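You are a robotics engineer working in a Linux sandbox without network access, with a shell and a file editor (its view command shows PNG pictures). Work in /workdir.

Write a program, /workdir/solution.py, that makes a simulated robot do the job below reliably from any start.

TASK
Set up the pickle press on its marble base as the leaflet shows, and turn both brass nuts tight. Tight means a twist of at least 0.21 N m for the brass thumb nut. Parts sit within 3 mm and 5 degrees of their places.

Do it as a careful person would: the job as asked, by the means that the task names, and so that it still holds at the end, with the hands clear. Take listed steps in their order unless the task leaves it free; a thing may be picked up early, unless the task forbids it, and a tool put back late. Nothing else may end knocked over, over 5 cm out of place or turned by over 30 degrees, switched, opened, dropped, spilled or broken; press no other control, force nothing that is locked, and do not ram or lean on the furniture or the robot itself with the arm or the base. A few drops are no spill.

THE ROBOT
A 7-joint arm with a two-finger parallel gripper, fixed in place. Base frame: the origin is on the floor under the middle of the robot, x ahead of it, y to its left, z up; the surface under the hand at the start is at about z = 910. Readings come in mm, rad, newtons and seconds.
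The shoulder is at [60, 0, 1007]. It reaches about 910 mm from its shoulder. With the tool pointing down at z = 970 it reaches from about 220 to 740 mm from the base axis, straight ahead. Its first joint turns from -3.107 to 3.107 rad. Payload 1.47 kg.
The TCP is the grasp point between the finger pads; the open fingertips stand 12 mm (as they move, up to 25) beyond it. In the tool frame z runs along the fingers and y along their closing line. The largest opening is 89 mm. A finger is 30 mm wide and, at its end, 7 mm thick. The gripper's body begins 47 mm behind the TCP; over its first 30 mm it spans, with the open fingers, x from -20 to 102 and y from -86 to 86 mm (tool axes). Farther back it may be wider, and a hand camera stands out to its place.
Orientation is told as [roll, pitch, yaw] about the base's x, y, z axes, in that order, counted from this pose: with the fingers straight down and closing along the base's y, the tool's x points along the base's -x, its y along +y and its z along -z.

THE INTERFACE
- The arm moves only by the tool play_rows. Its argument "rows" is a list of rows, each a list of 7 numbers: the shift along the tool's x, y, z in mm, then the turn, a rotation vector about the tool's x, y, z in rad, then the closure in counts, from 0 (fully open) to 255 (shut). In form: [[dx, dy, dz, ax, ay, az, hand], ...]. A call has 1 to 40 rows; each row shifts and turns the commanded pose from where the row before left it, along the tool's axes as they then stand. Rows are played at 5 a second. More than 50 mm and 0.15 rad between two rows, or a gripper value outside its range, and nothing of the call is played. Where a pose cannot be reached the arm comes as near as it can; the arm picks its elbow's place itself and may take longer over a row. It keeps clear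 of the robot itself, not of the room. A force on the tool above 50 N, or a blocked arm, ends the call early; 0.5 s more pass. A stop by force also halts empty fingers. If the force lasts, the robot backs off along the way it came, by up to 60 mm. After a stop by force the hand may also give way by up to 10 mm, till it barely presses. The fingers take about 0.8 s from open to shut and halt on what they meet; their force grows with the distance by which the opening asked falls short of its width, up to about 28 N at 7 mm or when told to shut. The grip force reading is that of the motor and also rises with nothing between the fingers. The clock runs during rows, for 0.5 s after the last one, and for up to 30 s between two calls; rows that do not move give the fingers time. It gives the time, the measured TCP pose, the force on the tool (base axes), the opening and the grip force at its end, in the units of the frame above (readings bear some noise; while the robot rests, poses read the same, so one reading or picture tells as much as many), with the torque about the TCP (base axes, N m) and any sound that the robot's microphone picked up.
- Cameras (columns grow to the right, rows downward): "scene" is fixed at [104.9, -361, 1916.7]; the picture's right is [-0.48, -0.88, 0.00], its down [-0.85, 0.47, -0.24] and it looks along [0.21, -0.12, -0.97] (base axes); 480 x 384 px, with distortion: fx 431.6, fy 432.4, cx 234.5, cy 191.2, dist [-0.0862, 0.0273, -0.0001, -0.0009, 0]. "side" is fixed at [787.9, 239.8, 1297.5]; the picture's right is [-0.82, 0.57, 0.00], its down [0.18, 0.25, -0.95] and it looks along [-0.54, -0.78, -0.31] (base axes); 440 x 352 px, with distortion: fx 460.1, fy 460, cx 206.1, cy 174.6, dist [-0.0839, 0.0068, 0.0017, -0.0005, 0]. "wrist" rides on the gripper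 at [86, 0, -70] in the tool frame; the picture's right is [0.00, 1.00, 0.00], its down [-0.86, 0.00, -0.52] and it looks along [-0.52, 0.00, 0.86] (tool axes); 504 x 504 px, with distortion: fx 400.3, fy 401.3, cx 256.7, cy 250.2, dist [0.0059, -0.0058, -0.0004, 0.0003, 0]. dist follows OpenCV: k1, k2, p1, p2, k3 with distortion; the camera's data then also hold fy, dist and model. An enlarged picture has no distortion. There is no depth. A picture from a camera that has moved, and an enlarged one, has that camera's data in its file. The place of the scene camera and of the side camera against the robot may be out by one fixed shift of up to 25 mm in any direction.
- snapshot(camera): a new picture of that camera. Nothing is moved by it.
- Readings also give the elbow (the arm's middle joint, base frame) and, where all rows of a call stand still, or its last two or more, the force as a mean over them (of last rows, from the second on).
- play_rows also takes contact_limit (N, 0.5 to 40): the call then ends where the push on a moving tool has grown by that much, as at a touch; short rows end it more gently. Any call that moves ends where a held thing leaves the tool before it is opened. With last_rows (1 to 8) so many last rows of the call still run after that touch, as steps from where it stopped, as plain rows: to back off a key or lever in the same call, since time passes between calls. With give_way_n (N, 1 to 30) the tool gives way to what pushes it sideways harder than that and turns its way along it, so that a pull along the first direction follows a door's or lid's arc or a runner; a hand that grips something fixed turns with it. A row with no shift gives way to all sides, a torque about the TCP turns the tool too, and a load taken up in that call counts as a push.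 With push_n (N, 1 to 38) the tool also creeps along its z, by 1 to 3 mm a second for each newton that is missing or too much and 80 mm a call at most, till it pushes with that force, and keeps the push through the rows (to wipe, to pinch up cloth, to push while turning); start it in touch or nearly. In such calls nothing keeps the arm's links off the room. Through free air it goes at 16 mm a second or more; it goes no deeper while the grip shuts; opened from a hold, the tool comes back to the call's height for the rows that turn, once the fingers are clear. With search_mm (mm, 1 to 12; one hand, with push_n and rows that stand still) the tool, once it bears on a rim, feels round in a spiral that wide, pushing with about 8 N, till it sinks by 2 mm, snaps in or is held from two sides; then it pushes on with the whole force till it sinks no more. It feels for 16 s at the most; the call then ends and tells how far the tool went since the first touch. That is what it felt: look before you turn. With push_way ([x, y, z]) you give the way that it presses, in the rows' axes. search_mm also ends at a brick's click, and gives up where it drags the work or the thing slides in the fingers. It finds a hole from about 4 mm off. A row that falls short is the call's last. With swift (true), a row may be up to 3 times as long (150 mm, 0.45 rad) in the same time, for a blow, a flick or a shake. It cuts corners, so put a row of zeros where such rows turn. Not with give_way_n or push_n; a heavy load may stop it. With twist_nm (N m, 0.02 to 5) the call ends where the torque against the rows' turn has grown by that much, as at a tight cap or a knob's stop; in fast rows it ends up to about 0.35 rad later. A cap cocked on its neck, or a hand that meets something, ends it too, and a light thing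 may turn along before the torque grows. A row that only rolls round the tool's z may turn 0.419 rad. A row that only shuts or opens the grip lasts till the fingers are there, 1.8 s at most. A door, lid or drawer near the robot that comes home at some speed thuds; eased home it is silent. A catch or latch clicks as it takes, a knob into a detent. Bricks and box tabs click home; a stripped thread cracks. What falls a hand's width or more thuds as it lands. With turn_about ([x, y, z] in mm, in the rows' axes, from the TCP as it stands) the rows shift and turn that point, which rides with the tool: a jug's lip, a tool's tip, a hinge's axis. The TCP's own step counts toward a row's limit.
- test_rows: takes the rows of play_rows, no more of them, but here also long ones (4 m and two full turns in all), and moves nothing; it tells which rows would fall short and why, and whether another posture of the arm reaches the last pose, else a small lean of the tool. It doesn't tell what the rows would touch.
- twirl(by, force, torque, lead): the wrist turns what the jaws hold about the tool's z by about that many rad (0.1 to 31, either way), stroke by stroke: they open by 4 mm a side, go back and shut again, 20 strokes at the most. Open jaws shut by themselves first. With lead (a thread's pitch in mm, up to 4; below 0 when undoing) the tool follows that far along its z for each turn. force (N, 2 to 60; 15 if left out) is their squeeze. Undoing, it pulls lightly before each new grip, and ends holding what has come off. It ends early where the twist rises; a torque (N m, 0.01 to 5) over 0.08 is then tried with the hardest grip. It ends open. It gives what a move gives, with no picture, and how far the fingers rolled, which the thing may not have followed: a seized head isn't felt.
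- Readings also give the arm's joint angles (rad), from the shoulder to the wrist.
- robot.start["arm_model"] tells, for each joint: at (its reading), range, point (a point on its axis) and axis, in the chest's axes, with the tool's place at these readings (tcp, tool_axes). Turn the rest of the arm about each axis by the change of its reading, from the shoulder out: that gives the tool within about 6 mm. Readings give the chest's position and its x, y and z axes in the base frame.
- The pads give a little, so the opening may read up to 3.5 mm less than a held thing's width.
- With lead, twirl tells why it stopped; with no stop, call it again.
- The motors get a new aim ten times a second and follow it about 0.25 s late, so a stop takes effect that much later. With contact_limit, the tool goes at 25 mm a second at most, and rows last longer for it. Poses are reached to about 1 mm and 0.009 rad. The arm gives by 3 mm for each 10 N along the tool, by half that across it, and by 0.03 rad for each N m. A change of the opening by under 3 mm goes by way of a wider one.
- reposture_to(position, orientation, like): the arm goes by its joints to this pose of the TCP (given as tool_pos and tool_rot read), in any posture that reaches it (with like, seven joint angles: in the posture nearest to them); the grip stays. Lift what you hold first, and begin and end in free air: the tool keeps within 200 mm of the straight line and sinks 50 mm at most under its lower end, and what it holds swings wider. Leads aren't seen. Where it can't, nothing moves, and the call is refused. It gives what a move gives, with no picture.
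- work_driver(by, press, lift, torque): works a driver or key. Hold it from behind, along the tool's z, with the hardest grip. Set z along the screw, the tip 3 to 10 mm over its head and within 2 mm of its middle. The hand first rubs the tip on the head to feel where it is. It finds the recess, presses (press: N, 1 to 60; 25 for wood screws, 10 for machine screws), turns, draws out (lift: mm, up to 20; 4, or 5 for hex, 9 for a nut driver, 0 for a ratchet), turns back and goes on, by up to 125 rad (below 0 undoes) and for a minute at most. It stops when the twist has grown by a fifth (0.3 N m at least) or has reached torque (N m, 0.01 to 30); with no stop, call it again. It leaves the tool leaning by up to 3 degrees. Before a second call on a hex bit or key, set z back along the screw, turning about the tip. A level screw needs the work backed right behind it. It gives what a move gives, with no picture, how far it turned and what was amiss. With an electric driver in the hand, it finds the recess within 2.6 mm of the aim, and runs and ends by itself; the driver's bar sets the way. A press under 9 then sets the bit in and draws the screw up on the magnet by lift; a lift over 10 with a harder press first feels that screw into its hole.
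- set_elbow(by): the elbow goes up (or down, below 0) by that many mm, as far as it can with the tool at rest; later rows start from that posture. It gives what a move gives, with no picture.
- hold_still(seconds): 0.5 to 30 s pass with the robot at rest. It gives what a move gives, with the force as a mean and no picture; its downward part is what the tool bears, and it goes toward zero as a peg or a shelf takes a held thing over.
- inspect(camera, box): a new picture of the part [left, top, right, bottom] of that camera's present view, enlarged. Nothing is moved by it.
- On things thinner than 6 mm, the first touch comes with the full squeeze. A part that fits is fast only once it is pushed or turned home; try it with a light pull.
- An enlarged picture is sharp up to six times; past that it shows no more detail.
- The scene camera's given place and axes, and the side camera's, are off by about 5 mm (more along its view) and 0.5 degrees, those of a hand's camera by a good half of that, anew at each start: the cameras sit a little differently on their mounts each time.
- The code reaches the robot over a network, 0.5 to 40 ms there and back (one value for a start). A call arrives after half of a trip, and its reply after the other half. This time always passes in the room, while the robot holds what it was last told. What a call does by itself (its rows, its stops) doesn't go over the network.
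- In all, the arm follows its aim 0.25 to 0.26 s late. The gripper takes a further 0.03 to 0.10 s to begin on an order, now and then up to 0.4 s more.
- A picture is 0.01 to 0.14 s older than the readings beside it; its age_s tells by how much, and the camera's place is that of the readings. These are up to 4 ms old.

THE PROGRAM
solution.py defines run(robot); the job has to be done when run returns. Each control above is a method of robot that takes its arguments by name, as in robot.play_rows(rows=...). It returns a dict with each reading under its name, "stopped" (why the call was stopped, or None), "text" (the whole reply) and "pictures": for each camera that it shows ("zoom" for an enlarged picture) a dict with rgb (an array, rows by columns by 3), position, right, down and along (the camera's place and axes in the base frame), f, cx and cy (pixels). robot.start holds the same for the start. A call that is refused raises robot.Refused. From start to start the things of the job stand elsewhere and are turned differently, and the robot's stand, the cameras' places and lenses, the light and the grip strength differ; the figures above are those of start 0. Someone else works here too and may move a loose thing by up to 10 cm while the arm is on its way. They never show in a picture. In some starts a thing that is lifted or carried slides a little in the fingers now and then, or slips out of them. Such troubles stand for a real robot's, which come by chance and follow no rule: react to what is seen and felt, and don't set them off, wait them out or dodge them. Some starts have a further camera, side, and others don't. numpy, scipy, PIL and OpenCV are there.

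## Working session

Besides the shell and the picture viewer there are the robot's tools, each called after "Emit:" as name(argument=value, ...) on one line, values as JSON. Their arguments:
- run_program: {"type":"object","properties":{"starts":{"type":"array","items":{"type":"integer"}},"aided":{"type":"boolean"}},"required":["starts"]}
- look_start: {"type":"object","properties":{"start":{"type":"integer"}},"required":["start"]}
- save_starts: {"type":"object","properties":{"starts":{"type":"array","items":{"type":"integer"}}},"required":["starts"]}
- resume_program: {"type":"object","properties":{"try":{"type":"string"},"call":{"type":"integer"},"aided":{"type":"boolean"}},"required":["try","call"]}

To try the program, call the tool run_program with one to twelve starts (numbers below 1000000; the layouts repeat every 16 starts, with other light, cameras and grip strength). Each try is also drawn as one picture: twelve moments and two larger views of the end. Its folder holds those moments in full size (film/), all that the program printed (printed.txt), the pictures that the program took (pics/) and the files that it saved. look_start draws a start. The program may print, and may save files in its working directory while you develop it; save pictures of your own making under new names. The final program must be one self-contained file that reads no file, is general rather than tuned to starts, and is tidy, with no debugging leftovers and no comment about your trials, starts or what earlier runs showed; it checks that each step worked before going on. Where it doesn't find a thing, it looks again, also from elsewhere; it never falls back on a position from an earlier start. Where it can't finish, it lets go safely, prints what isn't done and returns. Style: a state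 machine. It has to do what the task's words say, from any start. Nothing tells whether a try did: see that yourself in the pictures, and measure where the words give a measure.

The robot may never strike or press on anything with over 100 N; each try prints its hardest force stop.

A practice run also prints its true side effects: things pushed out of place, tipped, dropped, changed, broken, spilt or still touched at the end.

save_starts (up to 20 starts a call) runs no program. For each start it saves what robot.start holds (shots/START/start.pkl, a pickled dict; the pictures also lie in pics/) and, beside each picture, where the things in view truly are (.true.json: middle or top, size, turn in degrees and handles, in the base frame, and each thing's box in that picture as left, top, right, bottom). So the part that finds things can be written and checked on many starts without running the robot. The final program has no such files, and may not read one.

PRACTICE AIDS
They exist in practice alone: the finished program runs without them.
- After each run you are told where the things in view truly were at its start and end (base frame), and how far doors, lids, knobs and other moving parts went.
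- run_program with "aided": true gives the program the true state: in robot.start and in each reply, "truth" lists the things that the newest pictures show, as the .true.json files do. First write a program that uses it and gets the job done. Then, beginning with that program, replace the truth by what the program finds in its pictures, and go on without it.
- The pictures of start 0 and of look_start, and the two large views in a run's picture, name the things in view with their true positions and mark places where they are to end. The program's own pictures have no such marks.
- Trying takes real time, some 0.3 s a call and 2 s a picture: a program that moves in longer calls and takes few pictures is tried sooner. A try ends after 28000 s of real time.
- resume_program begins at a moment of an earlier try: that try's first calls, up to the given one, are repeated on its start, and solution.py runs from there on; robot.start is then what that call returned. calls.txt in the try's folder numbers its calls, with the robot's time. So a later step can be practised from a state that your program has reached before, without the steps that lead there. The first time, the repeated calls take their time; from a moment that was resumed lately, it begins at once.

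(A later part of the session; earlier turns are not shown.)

```bash
cd /workdir && cat src/b_vision.py
```

```text
# ---------------------------------------------------------------- pictures

def sample(image, uv):
    uv = np.asarray(uv, np.float32).reshape(-1, uv.shape[-2], 2)
    return cv2.remap(image, uv, None, cv2.INTER_LINEAR, borderMode=cv2.BORDER_CONSTANT)


def log_colour(rgb):
    c = np.log(cv2.GaussianBlur(rgb.astype(np.float32), (0, 0), 0.9) + 6)
    return np.dstack([c[..., 0] - c[..., 1], c[..., 2] - c[..., 1], c[..., 1]])


def counter_colour(pictures):
    """A camera's colour of the speckled counter, against which all other colours are told."""
    speckled = []
    for picture in pictures:
        c = log_colour(picture['rgb'])
        detail = np.abs(c[..., 2] - cv2.GaussianBlur(c[..., 2], (0, 0), 3))
        busy = cv2.medianBlur(np.uint8(np.clip(detail * 600, 0, 255)), 21)
        speckled.append(c[(busy >= np.percentile(busy, 70)) & (c[..., 0] > 0.1) & (c[..., 2] > 3.3)])
    return np.median(np.vstack(speckled), 0)


class View:
    """A picture with its camera's geometry. mount is the camera's shift and turn from where it is said to be."""

    def __init__(self, picture, mount=np.zeros(6), counter=None, hand=None):
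        self.rgb, self.counter, self.hand = picture['rgb'], counter, hand
        told = np.eye(4)
        told[:3] = np.stack([picture[k] for k in ('right', 'down', 'along', 'position')], 1)
        camera = told @ frame(mount[:3], mount[3:])
        self.axes, self.eye = camera[:3, :3], camera[:3, 3]
        self.K = np.array([[picture['f'], 0, picture['cx']], [0, picture.get('fy', picture['f']), picture['cy']],
                           [0, 0, 1]], float)
        self.dist = np.array(picture.get('dist', np.zeros(5)), float)
        self.cache = {}

    def project(self, points):
        c = (points - self.eye) @ self.axes
        depth = np.maximum(c[..., 2], 1.)
        x, y = np.clip(c[..., 0] / depth, -1.2, 1.2), np.clip(c[..., 1] / depth, -1.2, 1.2)
        if self.dist.any():
            k1, k2, p1, p2, k3 = self.dist
            r = x * x + y * y
            gain = 1 + r * (k1 + r * (k2 + r * k3))
            x, y = x * gain + 2 * p1 * x * y + p2 * (r + 2 * x * x), y * gain + p1 * (r + 2 * y * y) + 2 * p2 * x * y
        return np.stack([x * self.K[0, 0] + self.K[0, 2], y * self.K[1, 1] + self.K[1, 2]], -1)

    def rays(self, uv):
        flat = cv2.undistortPoints(np.float64(uv).reshape(-1, 1, 2), self.K, self.dist).reshape(-1, 2)
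        return unit(np.c_[flat, np.ones(len(flat))] @ self.axes.T)

    def on_counter(self, uv):
        rays = self.rays(uv)
        return self.eye + rays * ((COUNTER - self.eye[2]) / rays[:, 2:])

    def pixel(self, point):
        """The size of a pixel at this point."""
        return max((point - self.eye) @ self.axes[:, 2], 30) / self.K[0, 0]

    def frames(self, points, border=3):
        uv = self.project(points)
        return ((uv > border) & (uv < np.array(self.rgb.shape[1::-1]) - 1 - border)).all(-1)

    def sees(self, points, own, others):
        """Which points lie in the picture and are hidden neither by their own part nor by others."""
        seen = self.frames(points)

        def hide(solids, T, starts, ways, steps, margin):
            local = apply(invert(T), starts[seen, None] + ways[seen, None] * steps[:, None])
            seen[seen] = ~np.any([(s.distance(local) < margin).any(1) for s in solids], 0)

        ways, steps = unit(self.eye - points), np.r_[1.5:30:1.5, 30:200:4]
        steps = steps[steps < np.linalg.norm(self.eye - points, axis=1).mean()]
        hide(*own, points, ways, steps, -0.4)
        for solids, T in others:
            hide(solids, T, points, ways, steps[1:], 0.8)
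        if self.hand:
            far = min(np.linalg.norm(self.eye - points, axis=1).min(), 150)
            hide(*self.hand, np.broadcast_to(self.eye, points.shape), -ways, np.arange(55, far, 3.), 1.)
            hide(*self.hand, points, ways, steps[1:20], 0.8)
        return seen

    def likeness(self, kind, tolerance):
        """How well each pixel's colour fits the part, from 0 to 1."""
        if (kind, tolerance) not in self.cache:
            mean, spread = np.float32(kind.colour)
            misfit = (((log_colour(self.rgb) - self.counter - mean) / spread / tolerance) ** 2).sum(-1)
            self.cache[kind, tolerance] = np.float32(1 / (1 + misfit ** 3))
        return self.cache[kind, tolerance]

    def edge_field(self, blur):
        """Each pixel's edge direction as a doubled angle, scaled by the squared contrast, and that contrast."""
        blur = 0.7 * 1.3 ** max(0, round(np.log(blur / 0.7) / np.log(1.3)))
        if blur not in self.cache:
            r, g, b = cv2.split(cv2.GaussianBlur(self.rgb.astype(np.float32), (0, 0), blur))
            level = cv2.GaussianBlur(r + g + b, (0, 0), 4 * blur + 4) / 3 + 15
            image = np.dstack([(r + g + b) / 3, 1.5 * (r - g), 1.5 * (b - g)])
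            gy, gx = np.gradient(image, axis=(0, 1)) * (np.float32(2.5 * np.hypot(blur, 1)) / level[..., None])
            self.cache[blur] = np.dstack([(gx * gx - gy * gy).sum(-1), (2 * gx * gy).sum(-1), (gx * gx + gy * gy).sum(-1)])
        return self.cache[blur]


class Outline:
    """The edges and the coloured skin that a part shows in one view, in the part's frame."""

    def __init__(self, kind, T, view, others, thin=1):
        self.kind, self.view = kind, view
        points, along = (a[::thin] for a in kind.edges(apply(invert(T), view.eye)))
        skin = kind.solids[0].surface(kind.step * 3)
        skin = skin[::max(1, len(skin) * thin // 400)]
        seen = view.sees(apply(T, np.vstack([points, skin])), (kind.solids, T), others)
        self.points, self.along = points[seen[:len(points)]], along[seen[:len(points)]]
        self.skin = skin[seen[len(points):]]
        self.pixel = view.pixel(apply(T, UP * kind.height / 2))

    def placed(self, T):
        """The edge points, the directions across the edges, and those directions in the picture as doubled angles."""
        points = apply(T, self.points)
        across = unit(np.cross(points - self.view.eye, self.along @ T[:3, :3].T))
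        t = unit(self.view.project(points + self.along @ T[:3, :3].T * 0.2) - self.view.project(points))
        return points, across, np.c_[t[:, 1] ** 2 - t[:, 0] ** 2, -2 * t[:, 0] * t[:, 1]]

    def colour(self, T, shifts):
        if not len(self.skin):
            return np.zeros(len(shifts))
        return sample(self.view.likeness(self.kind, 3.2), self.view.project(apply(T, self.skin) + shifts[:, None])).mean(1)

    def rough_scores(self, T, shifts, blur):
        """How well the part fits the picture at each of these shifts."""
        points, _, angle = self.placed(T)
        f = sample(self.view.edge_field(blur / self.pixel), self.view.project(points + shifts[:, None]))
        return ((f[..., :2] * angle).sum(-1) / (f[..., 2] + 0.01)).mean(1) + 0.5 * self.colour(T, shifts)

    def nearest_edges(self, T, window):
        """For each edge point: how far across lies the picture's edge, and how clear it is (0 to 1)."""
        points, across, angle = self.placed(T)
        window = max(window, 1.5 * self.pixel)
        offsets = np.linspace(-1.5 * window, 1.5 * window, 31)
        f = sample(self.view.edge_field(max(window / 6, 0.1) / self.pixel),
                   self.view.project(points[:, None] + across[:, None] * offsets[:, None]))
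        strength = np.sqrt(np.maximum((f[..., :2] * angle[:, None]).sum(-1), 0))
        left, middle, right = strength[:, :-2], strength[:, 1:-1], strength[:, 2:]
        worth = (middle >= np.maximum(left, right)) * middle / (middle + 0.1) * np.exp(-0.5 * (offsets[1:-1] / window) ** 2)
        at = np.arange(len(points)), worth.argmax(1)
        shift = 0.5 * (left[at] - right[at]) / np.minimum(left[at] - 2 * middle[at] + right[at], -1e-6)
        found = offsets[1:-1][at[1]] + np.clip(shift, -1, 1) * (offsets[1] - offsets[0])
        return points, across, found, (worth[at] > 0) * middle[at] ** 2 / (middle[at] ** 2 + 0.05 ** 2)


FLAT = [8, 8, 0.1, 0.0005, 0.0005, 0.05]     # the slack of a thing that can only slide on the counter


@dataclass
class Fit:
    T: np.ndarray
    edges: float = 0.            # share of the part's visible edges that the pictures show
    colour: float = 0.           # share of its visible skin that has its colour

    @property
    def score(self):
        return self.edges + 0.5 * min(self.colour, 0.8)

    @property
    def good(self):
        return self.edges > 0.42 and self.colour > 0.2


def outlines(kind, T, views, others, thin=1):
    return [o for o in (Outline(kind, T, v, others, thin) for v in views) if len(o.points) * thin >= 24]


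def refine(kind, T, views, others, slack, axes=np.eye(3), windows=(3, 2, 1.2, 0.7, 0.5)):
    """Pulls a part's frame onto the pictures' edges. slack: how far it may shift and turn along these axes."""
    moved, shown = np.zeros(6), []
    for i, window in enumerate(windows):
        if i in (0, 2):
            shown = outlines(kind, T, views, others)
        if not shown:
            return Fit(T)
        middle = apply(T, UP * kind.height / 2)
        points, across, found, clear = map(np.concatenate, zip(*[o.nearest_edges(T, window) for o in shown]))
        noise = np.concatenate([np.full(len(o.points), np.hypot(0.15, 0.6 * o.pixel)) for o in shown])
        J = np.c_[across @ axes, np.cross(points - middle, across) @ axes]
        prior, step = 1 / np.square(slack), np.zeros(6)
        for _ in range(5):
            weight = 0.1 * clear / noise ** 2 / (1 + ((found - J @ step) / np.maximum(noise, window / 4)) ** 2)
            step = np.linalg.solve((J.T * weight) @ J + np.diag(prior), (J.T * weight) @ found - prior * moved)
        moved += step
        T = frame(middle + axes @ step[:3], axes @ step[3:]) @ frame(-middle) @ T
    hits = clear / (1 + ((found - J @ step) / (2.5 * noise)) ** 4)
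    colour = np.average([o.colour(T, np.zeros((1, 3)))[0] for o in shown], weights=[len(o.points) for o in shown])
    return Fit(T, hits.sum() / (len(hits) + 8), colour)


def search(kind, seeds, shifts, views, others, slack, axes=np.eye(3), keep=5):
    """Tries each seed frame at each shift, and refines the most promising ones."""
    tried = []
    for T in seeds:
        shown = outlines(kind, T, views, others, thin=2)
        if shown:
            scores = np.average([o.rough_scores(T, shifts, 0.45 * kind.step) for o in shown], 0,
                                [len(o.points) for o in shown])
            for _ in range(min(keep, 4 if len(seeds) == 1 else 2)):
                peak = scores.argmax()
                tried.append((scores[peak], frame(shifts[peak]) @ T))
                scores[np.linalg.norm(shifts - shifts[peak], axis=1) < 1.6 * kind.step] = -1
    tried.sort(key=lambda t: -t[0])
    fits = [refine(kind, T, views, others, slack, axes) for score, T in tried[:keep] if score > 0.6 * tried[0][0]]
    return max(fits, key=lambda f: f.score, default=Fit(seeds[0]))


def stances(kind, spot, yaw, support, fallen):
    """Frames in which a part may rest on a surface at this spot: as it should, or as it may have fallen."""
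    if not fallen:
        turns = [(yaw + d, 0, 0) for d in ([0] if kind.round else rad([-3, -1, 1, 3]))]
    elif kind.round:
        leans = (12, 25, 90) if kind.height > 0.5 * kind.radius else (12, 25)
        turns = [(0, np.pi, 0)] + [(a, rad(b), 0) for a in rad(np.arange(0, 360, 30)) for b in leans]
    else:
        turns = [(yaw + rad(a), rad(b), rad(c)) for a in (-4, 0, 4) for b in (-12, -6, 0, 6, 12) for c in (0, 90)]
    frames = []
    for turn in turns:
        T = frame(turn=Rotation.from_euler('ZYX', turn).as_rotvec())
        middle, lowest = apply(T, UP * kind.height / 2), apply(T, kind.surface(6))[:, 2].min() * fallen
        frames.append(frame([spot[0] - middle[0], spot[1] - middle[1], support - lowest]) @ T)
    return frames


def candidates(kind, views, middle, count):
    """Spots around middle where the pictures show a patch of the part's colour and size: (spot, yaw, support)."""
    cell, body = 3., kind.solids[0]
    xs = np.arange(-560, 561, cell)
    cells = grid(middle[0] + xs, middle[1] + xs, [0.]).reshape(len(xs), len(xs), 3)
    near = np.arange(-int(kind.radius / cell) - 5, int(kind.radius / cell) + 6) * cell
    top = body.surface(6)[:, 2].max()
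    yaws = [0.] if kind.round else rad(np.arange(0, 180, 6))
    supports = COUNTER + np.array([0] if kind is BASE else [0, 12, 22])
    best = np.full(cells.shape[:2], -1.)
    which = np.zeros(cells.shape[:2] + (2,))
    for support in supports:
        points = cells + UP * (support + top - 3)
        shown = [v.frames(points) for v in views]
        likeness = sum(sample(v.likeness(kind, 2.2), v.project(points)) for v in views) / (np.sum(shown, 0) + 0.3)
        for yaw in yaws:
            local = apply(frame(turn=UP * -yaw), grid(near, near, [0.])).reshape(len(near), len(near), 3)
            d = np.hypot(*local.T[:2]) - body.outer if kind.round else body.distance(local + UP * top / 2)
            inside, around = d < -1, (d > 4) & (d < 14)
            response = cv2.filter2D(np.float32(likeness), -1, inside / inside.sum() - 0.8 * around / around.sum())
            which[response > best] = yaw, support
            best = np.maximum(best, response)
    peaks = np.argwhere((best == ndimage.maximum_filter(best, 11)) & (best > 0.06))
    peaks = sorted(map(tuple, peaks), key=lambda at: -best[at])[:count]
    return [(cells[at][:2], *which[at]) for at in peaks]


def clearest(views, point, count):
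    """The views that show a point largest."""
    showing = [v for v in views if v.sees(point[None], ([], np.eye(4)), [])[0] and v.frames(point, 25)]
    return sorted(showing, key=lambda v: np.linalg.norm(v.eye - point))[:count]


def find(kind, views, middle, others, taken=(), may_have_fallen=False):
    """The best fit of a part anywhere in these views, away from the spots that are taken."""
    spots = [c for c in candidates(kind, views, middle, 5) if all(np.linalg.norm(c[0] - t[:2]) > 20 for t in taken)]
    reach = {BASE: (21, 21), BAR: (51, 9)}.get(kind, (9, 9))
    shifts = grid(*[span(-r, r, 0.75 * kind.step) for r in reach], [0.])
    best = Fit(np.eye(4))
    for fallen in (False, True)[:1 + may_have_fallen]:
        for spot, yaw, support in spots[:3 if fallen else 5]:
            near = clearest(views, np.r_[spot, support + kind.height / 2], 4)
            slack = FLAT if kind is BASE else [10, 10, 8] + ([0.3] * 3 if fallen else [0.01, 0.01, 0.1])
            sight = np.mean([unit(v.eye - np.r_[spot, support]) for v in near] + [UP * 1e-3], 0)
            levels = [0.] if kind is BASE else span(COUNTER, COUNTER + 24, 4) - support
            tried = apply(frame(turn=UP * yaw), shifts) + np.outer(levels, sight / sight[2])[:, None]
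            fit = search(kind, stances(kind, spot, yaw, support, fallen), tried.reshape(-1, 3), near, others, slack)
            if fit.good and fit.score > best.score + 0.03 * fallen:
                best = fit
            if best.edges > 0.75 and not may_have_fallen:
                return best
    return best


# ---------------------------------------------------------------- the camera's mount and the room

def match_pictures(pictures):
    """Pairs of pixels that show the same speck in two pictures: (first, second, its pixels, the other's)."""
    sift = cv2.SIFT_create(contrastThreshold=0.008)
    found = [sift.detectAndCompute(cv2.cvtColor(p['rgb'], cv2.COLOR_RGB2GRAY), None) for p in pictures]
    pixels = [np.array([k.pt for k in keys]) - 0.25 for keys, _ in found]
    matches = []
    for i in range(len(pictures)):
        for j in range(i):
            pairs = np.array([(a.queryIdx, a.trainIdx) for a, b in cv2.BFMatcher().knnMatch(found[i][1], found[j][1], 2)
                              if a.distance < 0.8 * b.distance])
            if len(pairs) >= 10:
                matches.append((i, j, pixels[i][pairs[:, 0]], pixels[j][pairs[:, 1]]))
    return matches


def calibrate(pictures, matches):
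    """The hand camera's true mount: the one with which the counter's specks lie still from picture to picture."""
    def apart(mount, pairs):
        views = [View(p, mount) for p in pictures]
        return [(views[i].on_counter(a) - views[j].on_counter(b))[:, :2] for i, j, a, b in pairs]

    mount = np.zeros(6)
    for limit in (14, 4, 1.5):
        kept = []
        for (i, j, a, b), gap in zip(matches, apart(mount, matches)):
            flat = np.linalg.norm(gap, axis=1) < limit
            if flat.sum() >= 25:
                kept.append((i, j, *(c[flat][::1 + flat.sum() // 200] for c in (a, b))))
        if len(kept) < 4:
            raise Trouble('the counter shows too little to check the hand camera against')
        mount = least_squares(lambda m: np.concatenate(apart(m, kept)).ravel(), mount, loss='soft_l1',
                              f_scale=limit / 4, x_scale=[1, 1, 1, .003, .003, .003]).x
    return mount


def triangulate(views, matches):
    cloud = []
    for i, j, first, second in matches:
        a, b, apart = views[i].rays(first), views[j].rays(second), views[j].eye - views[i].eye
        c = np.minimum((a * b).sum(1), 0.9999)
        s, t = (a @ apart - c * (b @ apart)) / (1 - c * c), (c * (a @ apart) - b @ apart) / (1 - c * c)
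        p, q = views[i].eye + a * s[:, None], views[j].eye + b * t[:, None]
        sure = (np.linalg.norm(p - q, axis=1) < 2) & (c < np.cos(rad(8))) & (s > 100) & (t > 100)
        cloud.append((p + q)[sure] / 2)
    return np.vstack(cloud)


def steep_planes(cloud, clear):
    """Walls and the standing leaflet, as (normal, offset); the points in clear lie in front of them all."""
    cloud = cloud[cloud[:, 2] > COUNTER + 25]
    cloud = cloud[np.unique(np.round(cloud / 6), axis=0, return_index=True)[1]]
    planes, dice = [], np.random.default_rng(0)
    while len(cloud) >= 12 and len(planes) < 5:
        a, b, c = cloud[dice.integers(len(cloud), size=(3, 4000))]
        normals = unit(np.cross(b - a, c - a))
        normals *= np.sign(((SHOULDER - a) * normals).sum(1))[:, None]
        offsets = (a * normals).sum(1)
        fit = (np.abs(normals[:, 2] - 0.25) < 0.35) & ((clear @ normals.T - offsets).min(0) > 20)
        on = (np.abs(cloud @ normals.T - offsets) < 3) & fit
        on = on[:, on.sum(0).argmax()]
        if on.sum() < 12:
            break
        middle = cloud[on].mean(0)
        normal = np.linalg.svd(cloud[on] - middle, full_matrices=False)[2][2]
        if abs(normal[2]) < 0.1:
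            normal = np.r_[np.linalg.svd((cloud[on] - middle)[:, :2], full_matrices=False)[2][1], 0]
        normal *= np.sign((SHOULDER - middle) @ normal)
        planes.append((normal, middle @ normal))
        cloud = cloud[((cloud - middle) @ normal > 12) & ~on]
    return planes
```

```bash
cd /workdir && cat src/c_motion.py src/d_grasp.py
```

```text
# ---------------------------------------------------------------- poses, reach and free space

CAMERA = np.array([86., 0., -70.])
CAMERA_AXES = np.array([[0., 1., 0.], [-0.856, 0., -0.517], [-0.517, 0., 0.856]]).T
EASY_REACH, FULL_REACH = 641., 647.


def bearing(p):
    return np.arctan2(p[..., 1], p[..., 0] - SHOULDER[0])


def to_frames(poses):
    poses = np.asarray(poses, float)
    T = np.zeros(poses.shape[:-1] + (4, 4))
    T[..., :3, :3] = Rotation.from_euler('xyz', poses[..., 3:]).as_matrix() @ TOOL_DOWN
    T[..., :3, 3], T[..., 3, 3] = poses[..., :3], 1
    return T


def to_pose(T, near_yaw=None):
    """The pose of a hand frame, with the yaw inside the wrist's range or nearest to near_yaw."""
    pose = np.r_[T[:3, 3], Rotation.from_matrix(T[:3, :3] @ TOOL_DOWN).as_euler('xyz')]
    near_yaw = bearing(pose) + np.pi if near_yaw is None else near_yaw
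    pose[5] = near_yaw + (pose[5] - near_yaw + np.pi) % (2 * np.pi) - np.pi
    return pose


def raised(pose, by):
    return pose + [0, 0, by, 0, 0, 0]


def stretch(poses):
    """The distance from the shoulder to the arm's wrist centre."""
    T = to_frames(poses)
    z = T[..., :3, 2]
    wrist = T[..., :3, 3] - 246.8 * z - SHOULDER
    return np.linalg.norm(wrist - 76 * unit(wrist - z * (wrist * z).sum(-1, keepdims=True)), axis=-1)


def reachable(poses, reach=EASY_REACH):
    poses = np.asarray(poses)
    return ((stretch(poses) < reach) & (np.abs(poses[..., 5] - bearing(poses) - np.pi) < rad(168))
            & (np.hypot(poses[..., 0], poses[..., 1]) > 260))


def line(start, end, step):
    """Poses from start to end; a turn counts as the way that a point 100 mm out goes."""
    length = np.linalg.norm((end - start) * [1, 1, 1, 100, 100, 100])
    return np.linspace(start, end, int(np.ceil(length / step)) + 1)


@lru_cache(maxsize=None)
def hand_points(opening):
    solids = hand_solids(opening)
    return np.vstack([s.surface(16) for s in solids[:6]] + [s.surface(6) for s in solids[6:]])


class Room:
    """The height of everything on the counter, from known parts and walls."""
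    CELL, HALF = 2., 340

    def __init__(self, middle, planes, parts):
        self.corner = middle[:2] - self.CELL * self.HALF
        xs = np.arange(2 * self.HALF) * self.CELL
        x, y = np.meshgrid(self.corner[0] + xs, self.corner[1] + xs, indexing='ij')
        height = np.full(x.shape, COUNTER)
        for normal, offset in planes:
            height = np.maximum(height, np.minimum((offset - normal[0] * x - normal[1] * y) / max(normal[2], 1e-3), 2000))
        for part in parts:
            points = apply(part.T, part.kind.surface(2))
            np.maximum.at(height, self.cells(points), points[:, 2])
        self.maps = {0: np.float32(height)}

    def cells(self, points):
        at = np.clip(((points[..., :2] - self.corner) / self.CELL + 0.5).astype(int), 0, 2 * self.HALF - 1)
        return at[..., 0], at[..., 1]

    def gaps(self, poses, body, margin):
        """How far a body (points in the tool frame) is above all that lies within margin of it, at each pose."""
        if margin not in self.maps:
            size = 2 * round(margin / self.CELL) + 1
            self.maps[margin] = cv2.dilate(self.maps[0], cv2.getStructuringElement(cv2.MORPH_ELLIPSE, (size, size)))
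        T = to_frames(np.atleast_2d(poses))
        points = body @ T[:, :3, :3].transpose(0, 2, 1) + T[:, None, :3, 3]
        return (points[..., 2] - self.maps[margin][self.cells(points)]).min(1)

    def clearance(self, poses, body):
        """The widest of some margins with which the body is free at all of these poses; 0 if it is not free."""
        widest = 0
        for margin in (2, 6, 12):
            if self.gaps(poses, body, margin).min() < 0.5:
                break
            widest = margin
        return widest

    def lowest(self, poses, body, floor, margin=12, above=20):
        """The lowest height of the TCP at which the body may travel through each pose."""
        poses = np.atleast_2d(poses)
        hanging = (to_frames(poses)[:, 2, :3] @ body.T).min(1)
        return np.maximum(poses[:, 2] + above - self.gaps(poses, body, margin), floor - hanging)

    def route(self, start, goal, body, floor):
        """The shortest free way by at most one waypoint, as legs of poses."""
        ring = [r * np.array([np.cos(a), np.sin(a)]) for r in np.arange(300, 661, 60)
                for a in (bearing(start) + bearing(goal)) / 2 + rad(np.arange(-40, 41, 8))]
        vias = [(start + goal) / 2] + [np.r_[SHOULDER[:2] + p, start[2], start[3:] + share * (goal - start)[3:]]
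                                       for p in ring for share in (0, 0.5, 1)]
        scale = np.array([1, 1, 0, 100, 100, 100])
        lengths = [np.linalg.norm((v - start) * scale) + np.linalg.norm((goal - v) * scale) for v in vias]
        best, best_cost = None, np.inf
        for i in np.argsort(lengths, kind='stable'):
            if lengths[i] + 1 >= best_cost:
                break
            first = line(start, vias[i], 10)
            poses = np.vstack([first, line(vias[i], goal, 10)[1:]])
            way = np.r_[0, np.cumsum(np.linalg.norm(np.diff(poses, axis=0) * scale, axis=1))]
            need = self.lowest(poses, body, floor)
            ends = np.minimum(way, way[-1] - way) < 22
            need[ends] = self.lowest(poses[ends], body, floor, margin=2)
            need[[0, -1]] = np.maximum(need[[0, -1]], [start[2], goal[2]])
            need = np.minimum(np.maximum.accumulate(need), np.maximum.accumulate(need[::-1])[::-1])
            poses[:, 2] = (need - np.abs(way[:, None] - way)).max(1)
            cost = lengths[i] + 3 * (poses[:, 2].max() - max(start[2], goal[2]))
            if cost < best_cost and (reachable(poses) | ends & (stretch(poses) < FULL_REACH + 1)).all():
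                best, best_cost = [poses[:1], poses[:len(first)], poses[len(first) - 1:], goal[None]], cost
        if best is None:
            raise Trouble('no free way leads there')
        return best


# ---------------------------------------------------------------- the robot

class Lost(Trouble):
    """The held part has left the fingers."""


class Arm:
    """The robot's controls, in terms of poses."""

    def __init__(self, robot):
        self.robot, self.reading = robot, robot.start
        self.aim = self.pose
        self.closure, self.holding = 0, False
        self.mount, self.counter = np.zeros(6), None

    @property
    def pose(self):
        pose = np.r_[self.reading['tool_pos'], self.reading['tool_rot']]
        joints = self.reading['joint angles']
        return to_pose(to_frames(pose), np.pi + joints[0] + joints[2] - joints[6])

    @property
    def T(self):
        return to_frames(self.pose)

    @property
    def opening(self):
        return float(np.clip(self.reading['width'], 0, FULL_OPENING))

    def call(self, control, **arguments):
        try:
            self.reading = getattr(self.robot, control)(**arguments)
        except self.robot.Refused as refusal:
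            raise Trouble(f'the robot refused a move ({refusal})') from None
        stopped = self.reading['stopped'] or ''
        if self.holding and (self.opening < 1.5 or 'left the tool' in stopped):
            self.aim, self.holding = self.pose, False
            raise Lost('it slipped out of the fingers')
        return stopped

    def play(self, poses, **options):
        """Goes through the poses, a row each. Tells why the call was stopped, if it was."""
        for first in range(0, len(poses), 40):
            chunk = np.vstack([self.aim, poses[first:first + 40]])
            T = to_frames(chunk)
            rows = [[*map(float, s[:3, 3]), *map(float, Rotation.from_matrix(s[:3, :3]).as_rotvec()), self.closure]
                    for s in invert(T[:-1]) @ T[1:]]
            stopped = self.call('play_rows', rows=rows, **options)
            self.aim = chunk[-1]
            if stopped or 'push_n' in options:
                self.aim = self.pose
                if "on the row's line" in stopped:
                    passed = np.linspace(chunk[:-1], chunk[1:], 12).reshape(-1, 6)
                    self.aim = passed[np.linalg.norm((passed - self.pose) * [1, 1, 1, 100, 100, 100], axis=1).argmin()]
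                return stopped
            if np.linalg.norm((self.pose - self.aim) * [1, 1, 1, 200, 200, 200]) > 16:
                self.aim = self.pose
                raise Trouble('the arm fell short of a pose')
        return ''

    def follow(self, legs, step=35):
        """Goes along legs of poses through free air, pausing at the corners."""
        poses, last = [], self.aim
        for leg in legs:
            leg = np.vstack([last, leg])
            moves = np.diff(leg, axis=0)
            rows = np.maximum(np.linalg.norm(moves[:, :3], axis=1) / step, np.abs(moves[:, 3:]).sum(1) / 0.145)
            rows, last = np.r_[0, np.cumsum(rows + 1e-9)], leg[-1]
            if rows[-1] > 0.01:
                at = span(0, rows[-1], 1)[1:]
                poses += [*np.stack([np.interp(at, rows, column) for column in leg.T], 1), last]
        if poses and self.play(np.array(poses)):
            raise Trouble('the hand met something on its way')

    def move(self, goal, step=15):
        self.follow([goal[None]], step)

    def settle(self, pose=None):
        """Brings the hand exactly to a pose nearby, and makes that the origin of later rows."""
        pose = self.aim if pose is None else pose
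        turn = [float((a + np.pi) % (2 * np.pi) - np.pi) for a in pose[3:]]
        stopped = self.call('reposture_to', position=[float(c) for c in pose[:3]], orientation=turn,
                            like=[float(q) for q in self.reading['joint angles']])
        self.aim = self.pose if stopped else pose
        if stopped:
            raise Trouble('the hand met something on its way')

    def feel(self, goal, limit=3., step=4.):
        """Moves slowly towards goal. Tells whether a touch has stopped it."""
        return bool(self.play(np.vstack([line(self.aim, goal, step)[1:-1], goal]), contact_limit=limit))

    def set_opening(self, opening):
        self.closure, self.holding = round(255 * (1 - opening / FULL_OPENING)), False
        self.play(np.array([self.aim] * 2))

    def force(self):
        self.call('hold_still', seconds=0.6)
        return np.array(self.reading['mean force'])

    def picture(self, points=None):
        """A picture from the hand's camera; with points, an enlarged one around them."""
        if points is None:
            return self.robot.snapshot(camera='wrist')['pictures']['wrist']
        told = dict(self.robot.start['pictures']['wrist'], position=apply(self.T, CAMERA),
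                    **dict(zip(('right', 'down', 'along'), (self.T[:3, :3] @ CAMERA_AXES).T)))
        uv, size = View(told, self.mount).project(points), min(told['rgb'].shape[:2])
        low, high = np.clip(uv.min(0), 0, size), np.clip(uv.max(0), 0, size)
        side = max((high - low).max(), size / 5)
        if side > 0.85 * size:
            return self.picture()
        corner = np.clip((low + high - side) / 2, 0, size - side)
        return self.robot.inspect(camera='wrist', box=[int(c) for c in (*corner, *(corner + side))])['pictures']['zoom']

    def hand(self):
        return hand_solids(self.opening), self.T

    def look(self, points=None):
        return View(self.picture(points), self.mount, self.counter, self.hand())


def viewpoint(target, yaw, lean, distance):
    """The pose from which the hand's camera looks at a target, at the nearest yaw that the wrist allows."""
    pose = np.r_[target, 0, -lean, yaw]
    for _ in range(4):
        pose[5] = np.clip(pose[5], bearing(pose) + rad(16), bearing(pose) + rad(344))
        pose[:3] += target - apply(to_frames(pose), CAMERA + distance * CAMERA_AXES[:, 2])
    return pose


# ---------------------------------------------------------------- grasps

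@dataclass(frozen=True)
class Grip:
    """How a kind of part is held. Heights are in the part's frame."""
    width: float                 # what the opening reads with the part between the pads
    opening: float               # the opening with which the fingers go around it
    middle: float                # height of the place that is pinched
    bottom: float                # the fingertips stay above this height
    leans: tuple                 # turns about the closing line, in degrees; they add reach
    rim: float = 0.              # radius of the rim, if that is what is pinched
    shift: float = 0.            # how far off its middle it is held, towards the camera


LEANS = (0, 8, -8, 15, -15, 22, -22)
GRIPS = {DISH: Grip(6, 15, 18, 11.5, LEANS[:5], rim=62.2),
         BASKET: Grip(5.6, 16, 58, 46.5, LEANS[:5], rim=44.2),
         PLATE: Grip(20, 38, 25, 12.5, LEANS),
         BLOCK: Grip(41.2, 58, 20, 8, LEANS),
         BAR: Grip(32, 48, 9, 1, (0, 8, 15, 22), shift=12),
         NUT: Grip(29.6, 44, 10.5, 1.5, LEANS)}
PAD = 14.                        # half the width of a pad


@dataclass(eq=False)
class Part:
    kind: Kind
    seat: tuple = (0, 0, 0)      # its place, in the base's frame
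    entry: float = 0.            # how far above that place it begins to be guided
    T: np.ndarray = None         # where it was last seen
    done: bool = False
    troubles: int = 0
    hint: np.ndarray = None      # where to look first while its frame is unknown
    blocked: list = field(default_factory=list)    # closing lines along which the fingers met something

    @property
    def middle(self):
        return apply(self.T, UP * self.kind.height / 2)


def about(point, turn):
    return frame(point, turn) @ frame(-np.asarray(point))


def holds(kind):
    """The hand's frames in the part's frame, but for turns about the part's axis, each with its cost."""
    grip = GRIPS[kind]
    for side in (1, -1) if grip.rim else (1,):
        for lean in rad(grip.leans):
            hand = to_frames([0, 0, 0, 0, -lean, 0])
            depth = (grip.middle - grip.bottom - PAD * abs(np.sin(lean))) / np.cos(lean)
            hand[:3, 3] = [-grip.shift, side * grip.rim, grip.middle] + hand[:3, 2] * (depth - tip_length(grip.width))
            yield hand, 350 * abs(lean)


def spins(kind):
    return [frame(turn=UP * a) for a in rad(np.arange(0, 360, 15 if kind.round else 180))]


def held_points(kind, in_hand):
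    return np.vstack([hand_points(GRIPS[kind].width), apply(in_hand, kind.surface(7))])


def backed(pose, by):
    """The pose drawn back along the fingers."""
    return pose - np.r_[to_frames(pose)[:3, 2] * by, 0, 0, 0]


def tightness(room, poses, opening):
    """The cost of having the hand at these poses, which grows as things come nearer."""
    return {0: np.inf, 2: 200, 6: 60, 12: 0}[room.clearance(poses, hand_points(opening))]


def placings(room, kind, hold, goal, entry):
    """The poses in which the hand can set a part down at a goal, each with its cost."""
    found = []
    for spin in spins(kind):
        pose = to_pose(goal @ spin @ hold)
        way = [pose, raised(pose, entry + 4)]
        if reachable(way, FULL_REACH).all():
            cost = tightness(room, way, GRIPS[kind].width + 10) + 4 * max(0, stretch(raised(pose, entry + 25)) - 630)
            if cost < np.inf:
                found.append((pose, cost))
    return found
```

```bash
cd /workdir && cat src/e_job.py
```

```text
# ---------------------------------------------------------------- the job

THREAD_LEAD, THREAD_LENGTH, TIGHT = 1.25, 6.5, 0.32
# Where the camera looks during the survey: the spot (outwards and leftwards from the base), the hand's yaw from
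# the base's bearing, and its lean.
SURVEY = [(0, 200, 30, -8), (-20, 240, 70, 15), (-140, 240, 70, 15), (-170, 0, 160, -22),
          (-140, -260, 290, 15), (-20, -260, 290, 15), (0, -220, 330, -8)]


def within_reach(pose):
    """The nearest pose along the line from the shoulder that the arm reaches with ease."""
    out = np.r_[unit(pose[:2] - SHOULDER[:2]), 0, 0, 0, 0]
    for shift in sorted(range(-400, 200, 10), key=abs):
        if reachable(pose + shift * out, EASY_REACH - 3):
            return pose + shift * out
    raise Trouble('that place is out of reach')


class Job:
    """The state machine: each state is a method that returns the next one."""

    def __init__(self, robot):
        self.robot, self.arm = robot, Arm(robot)
        self.base = Part(BASE)
        self.parts = [Part(DISH, (0, 0, 24), 4), Part(BASKET, (0, 0, 29), 6), Part(PLATE, (0, 0, 73.5), 22),
                      Part(BLOCK, (0, 0, 84.5), 26), Part(BAR, (0, 0, 125), 25),
                      Part(NUT, (POST_X, 0, 149.5), 0.5), Part(NUT, (-POST_X, 0, 149.5), 0.5)]
        self.part = self.base        # the part being worked on
        self.planes = []
        self.middle = None           # the middle of the workplace
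        self.grasp = None            # the hand's frame in the part's frame, as planned
        self.in_hand = None          # the part's frame in the tool frame, as last measured
        self.aside = None            # where the part is being put, if not in its place
        self.final = None            # the hand's pose for letting go of it
        self.trouble = None

    def run(self):
        state = self.survey
        while state:
            try:
                state = state()
            except Trouble as trouble:
                print(f'{self.part.kind.name}: {trouble}')
                self.trouble = trouble
                self.part.troubles += 1
                state = self.recover if self.part.troubles < 8 else self.give_up

    # ------------------------------------------------------------ what is known

    def known(self, but=None):
        return [p for p in [self.base] + self.parts if p.T is not None and p is not but]

    def others(self, part):
        return [(p.kind.solids, p.T) for p in self.known(part)]

    def room(self, without=None):
        return Room(self.middle, self.planes, self.known(without))

    def floor(self, but=None):
        """The height above which nothing loose can be, even if it has been moved unseen."""
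        return max([COUNTER + 40] + [COUNTER + 24 + p.kind.height for p in self.parts if not p.done and p is not but])

    def place_of(self, part):
        """The frame in which a part belongs: on the base's axis, as far as the part that guides it allows."""
        goal = self.base.T @ frame(part.seat)
        if part.kind in (BASKET, PLATE, BLOCK):
            off = (self.parts[self.parts.index(part) - 1].T[:3, 3] - goal[:3, 3]) * [1, 1, 0]
            goal[:3, 3] += off - unit(off) * min(np.linalg.norm(off), 0.6)
        return goal

    def goal(self):
        return self.place_of(self.part) if self.aside is None else self.aside

    def misplaced(self, part, T, sunk=0.):
        """How far a frame is from the part's place: sideways at the farthest end, upwards, and in tilt."""
        place = self.base.T @ frame(part.seat)
        ends = np.array([[0, 0, 0.]] if part.kind.round else [[POST_X, 0, 0], [-POST_X, 0, 0]])
        apart = [np.linalg.norm((apply(T, e) - apply(place, ends))[:, :2], axis=1).max() for e in (ends, -ends)]
        return min(apart), T[2, 3] - place[2, 3] + sunk, tilt(T)

    def surroundings(self, part, by):
        return apply(part.T, part.kind.surface(6))[::5, None] + by * np.vstack([np.eye(3), -np.eye(3)])

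    def track(self, part, view, spread=9.):
        """Fits a resting part near where it was last seen."""
        step = 0.75 * part.kind.step
        shifts = grid(span(-spread, spread, step), span(-spread, spread, step), [0.])
        slack = FLAT if part is self.base else [5, 5, 3, 0.02, 0.02, 0.05]
        return search(part.kind, [part.T], shifts, [view], self.others(part), slack)

    def find_in(self, part, views):
        """Looks for a part all over these views."""
        taken = [p.middle for p in self.known(part) if p.kind is part.kind]
        fit = find(part.kind, views, self.middle, self.others(part), taken)
        if part is self.base and part.T is not None and fit.T[:3, 0] @ part.T[:3, 0] < 0:
            fit.T = fit.T @ frame(turn=UP * np.pi)
        return fit

    def measure_in_hand(self):
        """Sees how the held part sits in the fingers now; it may have slid or turned."""
        part, hand = self.part, self.arm.T
        part.T = hand @ self.in_hand
        view = self.arm.look(self.surroundings(part, 12).reshape(-1, 3))
        step = 0.75 * part.kind.step
        shifts = grid(span(-7, 7, step), [0.], span(-5, 19, step)) @ hand[:3, :3].T
        slack = [4, 0.7, 4, 0.02 if GRIPS[part.kind].rim else 0.005, 0.02, 0.01]
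        pinch, best = apply(hand, [0, 0, 18]), Fit(part.T)
        for turns in ([0], [-30, -20, -12, -6, 6, 12, 20, 30]):
            seeds = [about(pinch, hand[:3, 1] * rad(a)) @ part.T for a in turns]
            fit = search(part.kind, seeds, shifts, [view], self.others(part), slack, hand[:3, :3])
            best = fit if fit.score > best.score + 0.03 else best
            if best.edges > 0.7:
                break
        if not best.good:
            raise Trouble('it cannot be made out between the fingers')
        part.T, self.in_hand = best.T, invert(hand) @ best.T

    def check_press(self, view):
        """Follows the base, and what is set up on it, if it has been moved."""
        fit = self.track(self.base, view, 6)
        if fit.edges < 0.55:
            fit = max(fit, self.find_in(self.base, [view]), key=lambda f: f.score)
        motion = fit.T @ invert(self.base.T)
        posts = apply(self.base.T, [[POST_X, 0, 150], [-POST_X, 0, 150]])
        if fit.good and np.abs(apply(motion, posts) - posts).max() > 1.2:
            for part in [self.base] + [p for p in self.parts if p.done]:
                part.T = motion @ part.T

    # ------------------------------------------------------------ moving about

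    def travel(self, goal):
        arm = self.arm
        if arm.holding:
            room, floor = self.room(self.part), self.floor(self.part)
            body = held_points(self.part.kind, self.in_hand)
        else:
            room, floor, body = self.room(), self.floor(), hand_points(round(arm.opening))
        arm.follow(room.route(arm.aim, goal, body, floor), 28 if arm.holding else 35)
        arm.settle(goal)

    def look_at(self, target, yaw):
        """Takes the camera to where it sees a target from above, at about this yaw."""
        room, body = self.room(), hand_points(round(self.arm.opening))
        for turn in rad([0, 40, -40, 90, -90, 150, -150]):
            around = bearing(target) + np.clip(yaw + turn - bearing(target), rad(35), rad(325))
            pose = viewpoint(target, around, 0., 300)
            pose[2] = max(pose[2], room.lowest(pose, body, self.floor())[0])
            if pose[2] < 1200:
                self.travel(within_reach(pose))
                return self.arm.look()
        raise Trouble('there is no room for a look')

    def tour(self):
        """Goes round the workplace, well above it, and takes pictures: (picture, hand) for each."""
        arm, ahead = self.arm, bearing(self.middle)
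        out, left = np.array([np.cos(ahead), np.sin(ahead), 0]), np.array([-np.sin(ahead), np.cos(ahead), 0])
        arm.set_opening(FULL_OPENING)
        shots = []
        for e, t, yaw, lean in SURVEY[::1 if arm.aim[5] - ahead < np.pi else -1]:
            spot = np.r_[self.middle[:2], COUNTER] + e * out + t * left
            pose = within_reach(viewpoint(spot, ahead + rad(yaw), rad(lean), 400 if lean > -15 else 340))
            if self.planes and not shots:
                self.travel(pose)
            else:
                arm.move(pose, 40)
                arm.settle()
            shots.append((arm.picture(), arm.hand()))
        return shots

    def withdraw(self, by):
        """Draws the open hand back from a part, upwards as far as the arm reaches."""
        arm = self.arm
        way = line(arm.aim, backed(arm.aim, min(by, 28)), 2)
        first = way[:max(1, np.cumprod(reachable(way, FULL_REACH)).sum())][-1]
        arm.follow([first[None], within_reach(raised(first, max(by - 28, 0)))[None]], 14)

    # ------------------------------------------------------------ finding things

    def survey(self):
        """Finds the workplace, checks the hand camera's mount, and maps the walls and the parts."""
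        arm, picture = self.arm, self.robot.start['pictures']['scene']
        self.middle = View(picture).on_counter([[picture['cx'], picture['cy']]])[0]
        ahead = bearing(self.middle)
        start = np.r_[SHOULDER[0] + 340 * np.cos(ahead), 340 * np.sin(ahead), 1220, 0, 0, 0]
        start[5] = np.clip(arm.aim[5], ahead + rad(20), ahead + rad(340))
        arm.move(start, 40)
        start[5] = ahead + rad(20 if start[5] - ahead < np.pi else 340)
        arm.move(start)
        arm.settle()
        shots = [(arm.picture(), arm.hand())]
        fit = self.find_in(self.base, [View(shots[0][0], counter=counter_colour([shots[0][0]]), hand=arm.hand())])
        if fit.good:
            self.middle = fit.T[:3, 3]
        shots += self.tour()

        pictures = [p for p, _ in shots]
        matches = match_pictures(pictures)
        arm.mount, arm.counter = calibrate(pictures, matches), counter_colour(pictures)
        views = [View(p, arm.mount, arm.counter, hand) for p, hand in shots]
        for part in [self.base] + self.parts:
            fit = self.find_in(part, views)
            part.T = fit.T if fit.good else None
        if self.base.T is None:
            raise Trouble('it is nowhere to be seen')
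        self.middle = self.base.T[:3, 3]
        self.planes = steep_planes(triangulate(views, matches), np.array([p.middle for p in self.known()]))
        return self.next_part

    def next_part(self):
        self.part = next((p for p in self.parts if not p.done), None)
        if self.part is None:
            self.part = self.base
            return self.finish
        return self.locate if self.part.T is None else self.approach

    def locate(self):
        """Looks for the part: first around where it was, from two sides, then all over the counter."""
        part, views = self.part, []
        part.T = None
        if part.hint is not None:
            self.arm.set_opening(FULL_OPENING)
            spot = np.r_[part.hint[:2], COUNTER + 20]
            for turn in (0, rad(60) * np.sign(bearing(spot) + np.pi - self.arm.aim[5])):
                views.append(self.look_at(spot, self.arm.aim[5] + turn))
        fit = self.find_in(part, views) if views else Fit(np.eye(4))
        if fit.edges < 0.6 or not fit.good:
            views += [View(p, self.arm.mount, self.arm.counter, hand) for p, hand in self.tour()]
            fit = self.find_in(part, views)
        if not fit.good:
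            raise Trouble('it is nowhere to be seen')
        part.T, part.blocked = fit.T, []
        return self.approach

    # ------------------------------------------------------------ picking up

    def free_spots(self, part):
        """Frames on the open counter in front of the base where a part can be put down for a new grasp."""
        room, ahead, spots = self.room(part), bearing(self.middle), []
        for r, a in grid([470, 420, 370], rad([0, 12, -12, 24, -24])):
            spot = frame([SHOULDER[0] + r * np.cos(ahead + a), r * np.sin(ahead + a), COUNTER], UP * (ahead + rad(60)))
            around = np.vstack([circle(k * (part.kind.radius + 45), 0, 6) for k in span(0.1, 1, 0.1)])
            if room.maps[0][room.cells(apply(spot, around))].max() < COUNTER + 1:
                spots.append(spot)
        return spots

    def hover(self, room, pose, opening):
        """The pose, back along the fingers, from which the hand looks at a part and goes in."""
        poses = np.array([backed(pose, by) for by in range(45, 160, 5)])
        free = poses[:, 2] >= room.lowest(poses, hand_points(opening), self.floor(), margin=6, above=25)
        return poses[free.argmax()] if free.any() else None

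    def plan_pick(self):
        """Chooses the grasp, and with it whether the part goes to its place or first to a free spot."""
        part, grip = self.part, GRIPS[self.part.kind]
        room, whole = self.room(part), self.room()
        for aside in [None] + self.free_spots(part)[:3]:
            best, best_cost = None, np.inf
            goal, entry = (self.place_of(part), part.entry) if aside is None else (aside, 20)
            for hold, hold_cost in holds(part.kind):
                if part.kind is NUT and aside is None and hold_cost:
                    continue
                ends = placings(room, part.kind, hold, goal, entry)
                for spin in spins(part.kind) if ends else ():
                    for roll in (0,) if part.kind.round else rad([0, 6, -6, 10, -10, 14, -14]):
                        grasp = about(UP * grip.middle, [roll, 0, 0]) @ spin @ hold
                        pose = to_pose(part.T @ grasp)
                        cost = hold_cost + 600 * abs(roll) + 30 * abs(pose[5] - self.arm.aim[5])
                        cost += min(c + 60 * abs(end[5] - pose[5]) for end, c in ends)
                        cost += 400 * sum(abs(to_frames(pose)[:3, 1] @ closing) > 0.88 for closing in part.blocked)
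                        if cost >= best_cost or not reachable([pose, raised(pose, 60)]).all():
                            continue
                        cost += tightness(room, [backed(pose, by) for by in (0, 25, 50)], grip.opening)
                        hover = self.hover(whole, pose, grip.opening) if cost < best_cost else None
                        if hover is not None and reachable(hover):
                            best, best_cost = (grasp, invert(spin @ hold), hover), cost
            if best:
                self.aside = aside
                self.grasp, self.in_hand, hover = best
                return hover
        raise Trouble('the hand finds no way to take it')

    def approach(self):
        """Goes to just above the part and sees whether it is still there."""
        part, arm = self.part, self.arm
        hover = self.plan_pick()
        arm.set_opening(GRIPS[part.kind].opening)
        self.travel(hover)
        view = arm.look(self.surroundings(part, 14).reshape(-1, 3))
        fit = self.track(part, view)
        if fit.edges < 0.7 or not fit.good:
            fit = max(fit, self.find_in(part, [view, arm.look()]), key=lambda f: f.score * f.good)
        if not fit.good:
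            raise Trouble('it is no longer where it was')
        points = part.kind.surface(6) if not part.kind.round else np.array([[0, 0, 0], [0, 0, part.kind.height]])
        moved = np.abs(apply(fit.T, points) - apply(part.T, points)).max()
        part.T = fit.T
        if moved > 6:
            part.troubles += 0.5
            return self.approach if part.troubles < 8 else self.give_up
        return self.take

    def take(self):
        """Lowers the fingers around the part, shuts them and lifts it."""
        part, arm, grip = self.part, self.arm, GRIPS[self.part.kind]
        pose = to_pose(part.T @ self.grasp, arm.aim[5])
        arm.move(backed(pose, (pose[:3] - arm.aim[:3]) @ arm.T[:3, 2] - 8))
        arm.settle()
        for _ in range(3):
            touched = arm.feel(pose)
            if not touched or arm.pose[2] - pose[2] < 3:
                break
        if arm.pose[2] - pose[2] >= 3:
            part.blocked.append(arm.T[:3, 1])
            raise Trouble('the fingers met something on their way down')
        if touched:
            arm.move(backed(arm.aim, 0.7))
        fit = self.track(part, arm.look(self.surroundings(part, 10).reshape(-1, 3)), 4)
        if not fit.good or np.abs(fit.T[:3, 3] - part.T[:3, 3]).max() > 5:
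            raise Trouble('it is not between the fingers')
        arm.closure = 255
        arm.play(np.array([arm.aim] * 3))
        if abs(arm.opening - grip.width) > 2.5:
            raise Trouble(f'the fingers shut to {arm.opening:.1f} mm instead of {grip.width:.1f} mm')
        arm.holding = True
        arm.move(raised(arm.aim, 12), 4)
        return self.carry

    # ------------------------------------------------------------ setting down

    def entry(self):
        return self.part.entry if self.aside is None else 20

    def plan_placing(self):
        part = self.part
        ends = placings(self.room(part), part.kind, invert(self.in_hand), self.goal(), self.entry())
        if not ends:
            raise Trouble('the hand finds no way to set it down')
        self.final = min(ends, key=lambda end: end[1] + 60 * abs(end[0][5] - self.arm.aim[5]))[0]

    def carry(self):
        """Takes the part to above its place, or as near to that as the arm reaches at a safe height."""
        part = self.part
        self.plan_placing()
        pose = raised(self.final, self.entry() + 10)
        pose[2] = max(pose[2], self.room(part).lowest(pose, held_points(part.kind, self.in_hand), self.floor(part), 6)[0])
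        self.travel(within_reach(pose))
        return self.set_down

    def aim_at_goal(self):
        """Works out anew the pose that brings the part, as it now sits in the fingers, to its goal."""
        kind, goal, hand = self.part.kind, self.goal(), to_frames(self.final)
        T = hand @ self.in_hand
        if kind is not NUT or self.aside is not None:
            lean = np.cross(T[:3, 2], goal[:3, 2])
            hand = frame(turn=unit(lean) * np.arcsin(min(np.linalg.norm(lean), 1))) @ hand
        if not kind.round:
            turn = heading(goal) - heading(hand @ self.in_hand)
            hand = frame(turn=UP * ((turn + np.pi / 2) % np.pi - np.pi / 2)) @ hand
        hand[:3, 3] += goal[:3, 3] - (hand @ self.in_hand)[:3, 3]
        self.final = to_pose(hand, self.final[5])
        if not reachable([self.final, raised(self.final, self.entry() + 3)], FULL_REACH + 1).all():
            raise Trouble('it sits in the fingers so that its place is out of reach')

    def lower(self):
        """Lowers the part from above its goal. Tells how far above the goal it has stopped."""
        arm = self.arm
        arm.settle(raised(self.final, self.entry() + 3))
        for _ in range(5):
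            before = arm.pose[2]
            touched = arm.feel(raised(self.final, -4), step=2)
            if not touched or arm.pose[2] - self.final[2] < 1.2 or before - arm.pose[2] < 0.7:
                break
        return arm.pose[2] - self.final[2]

    def set_down(self):
        """Lines the part up with its place and lowers it until it sits."""
        part, arm = self.part, self.arm
        self.measure_in_hand()
        self.check_press(arm.look())
        for _ in range(4):
            self.aim_at_goal()
            above = raised(self.final, self.entry() + 3)
            over = np.r_[above[:2], min(max(arm.aim[2], above[2]), above[2] + 3 + 40 * reachable(raised(above, 45))), above[3:]]
            for waypoint in (np.r_[arm.aim[:2], max(arm.aim[2], above[2]), arm.aim[3:]], over, above):
                if np.abs(waypoint - arm.aim).max() > 0.002:
                    arm.feel(waypoint)
            if np.linalg.norm(arm.aim[:3] - above[:3]) < 1.5:
                self.lower()
            self.measure_in_hand()
            off = part.T[:3, 3] - self.goal()[:3, 3]
            if self.aside is not None or (off[2] < 2.2 and np.linalg.norm(off[:2]) < 2.5):
                return self.screw if part.kind is NUT and self.aside is None else self.let_go
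        raise Trouble('it does not go into its place')

    def let_go(self):
        part, arm = self.part, self.arm
        arm.set_opening(GRIPS[part.kind].width + 10)
        self.withdraw(60)
        return self.check_placed

    def check_placed(self, sunk=0.):
        """Sees that the part sits in its place."""
        part, arm = self.part, self.arm
        fit = self.track(part, arm.look(self.surroundings(part, 12).reshape(-1, 3)), 6)
        if not fit.good:
            raise Trouble('it is not where it was let go')
        part.T = fit.T
        if self.aside is not None:
            return self.approach
        self.check_press(arm.look())
        sideways, upwards, leaning = self.misplaced(part, part.T, sunk)
        if sideways > 2.8 or abs(upwards) > 2.8 or leaning > rad(3.5):
            raise Trouble(f'it sits {sideways:.1f} mm beside and {upwards:.1f} mm above its place, '
                          f'tilted by {np.degrees(leaning):.1f} degrees')
        part.done = True
        return self.next_part

    # ------------------------------------------------------------ the nuts

    def screw(self):
        """Turns the nut down its stud until it is tight."""
        part, arm = self.part, self.arm
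        start = arm.aim
        caught = arm.feel(raised(start, 3), step=1)
        arm.feel(start, step=1)
        arm.holding, rolled = False, 0.
        for _ in range(6):
            stopped = arm.call('twirl', by=31, force=15, torque=TIGHT, lead=THREAD_LEAD)
            arm.aim = arm.pose
            rolled += arm.reading['fingers rolled']
            if stopped:
                break
        arm.closure = round(255 * (1 - GRIPS[NUT].opening / FULL_OPENING))
        if 'twist' not in stopped:
            raise Trouble('it does not get tight')
        self.withdraw(20)
        part.T = frame(-UP * THREAD_LENGTH) @ self.place_of(part)
        return self.check_placed(THREAD_LENGTH)

    # ------------------------------------------------------------ trouble, and the end

    def recover(self):
        part, arm = self.part, self.arm
        if part is self.base:
            return self.survey
        if arm.holding:
            self.aside = next(iter(self.free_spots(part)), None)
            arm.feel(raised(arm.aim, 5))
            return self.carry
        part.hint = arm.pose[:3] if isinstance(self.trouble, Lost) or part.T is None else part.middle
        if isinstance(self.trouble, Lost):
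            part.T = None
            arm.call('hold_still', seconds=1.5)
        arm.set_opening(GRIPS[part.kind].opening)
        self.withdraw(60)
        return self.approach if part.blocked and part.T is not None else self.locate

    def finish(self):
        self.travel(within_reach(np.r_[self.arm.aim[:2], 1180, 0, 0, self.arm.aim[5]]))
        print('The press is set up and both nuts are tight.')

    def give_up(self):
        print('Not done: ' + ', '.join(p.kind.name for p in self.parts if not p.done))


def run(robot):
    Job(robot).run()
```

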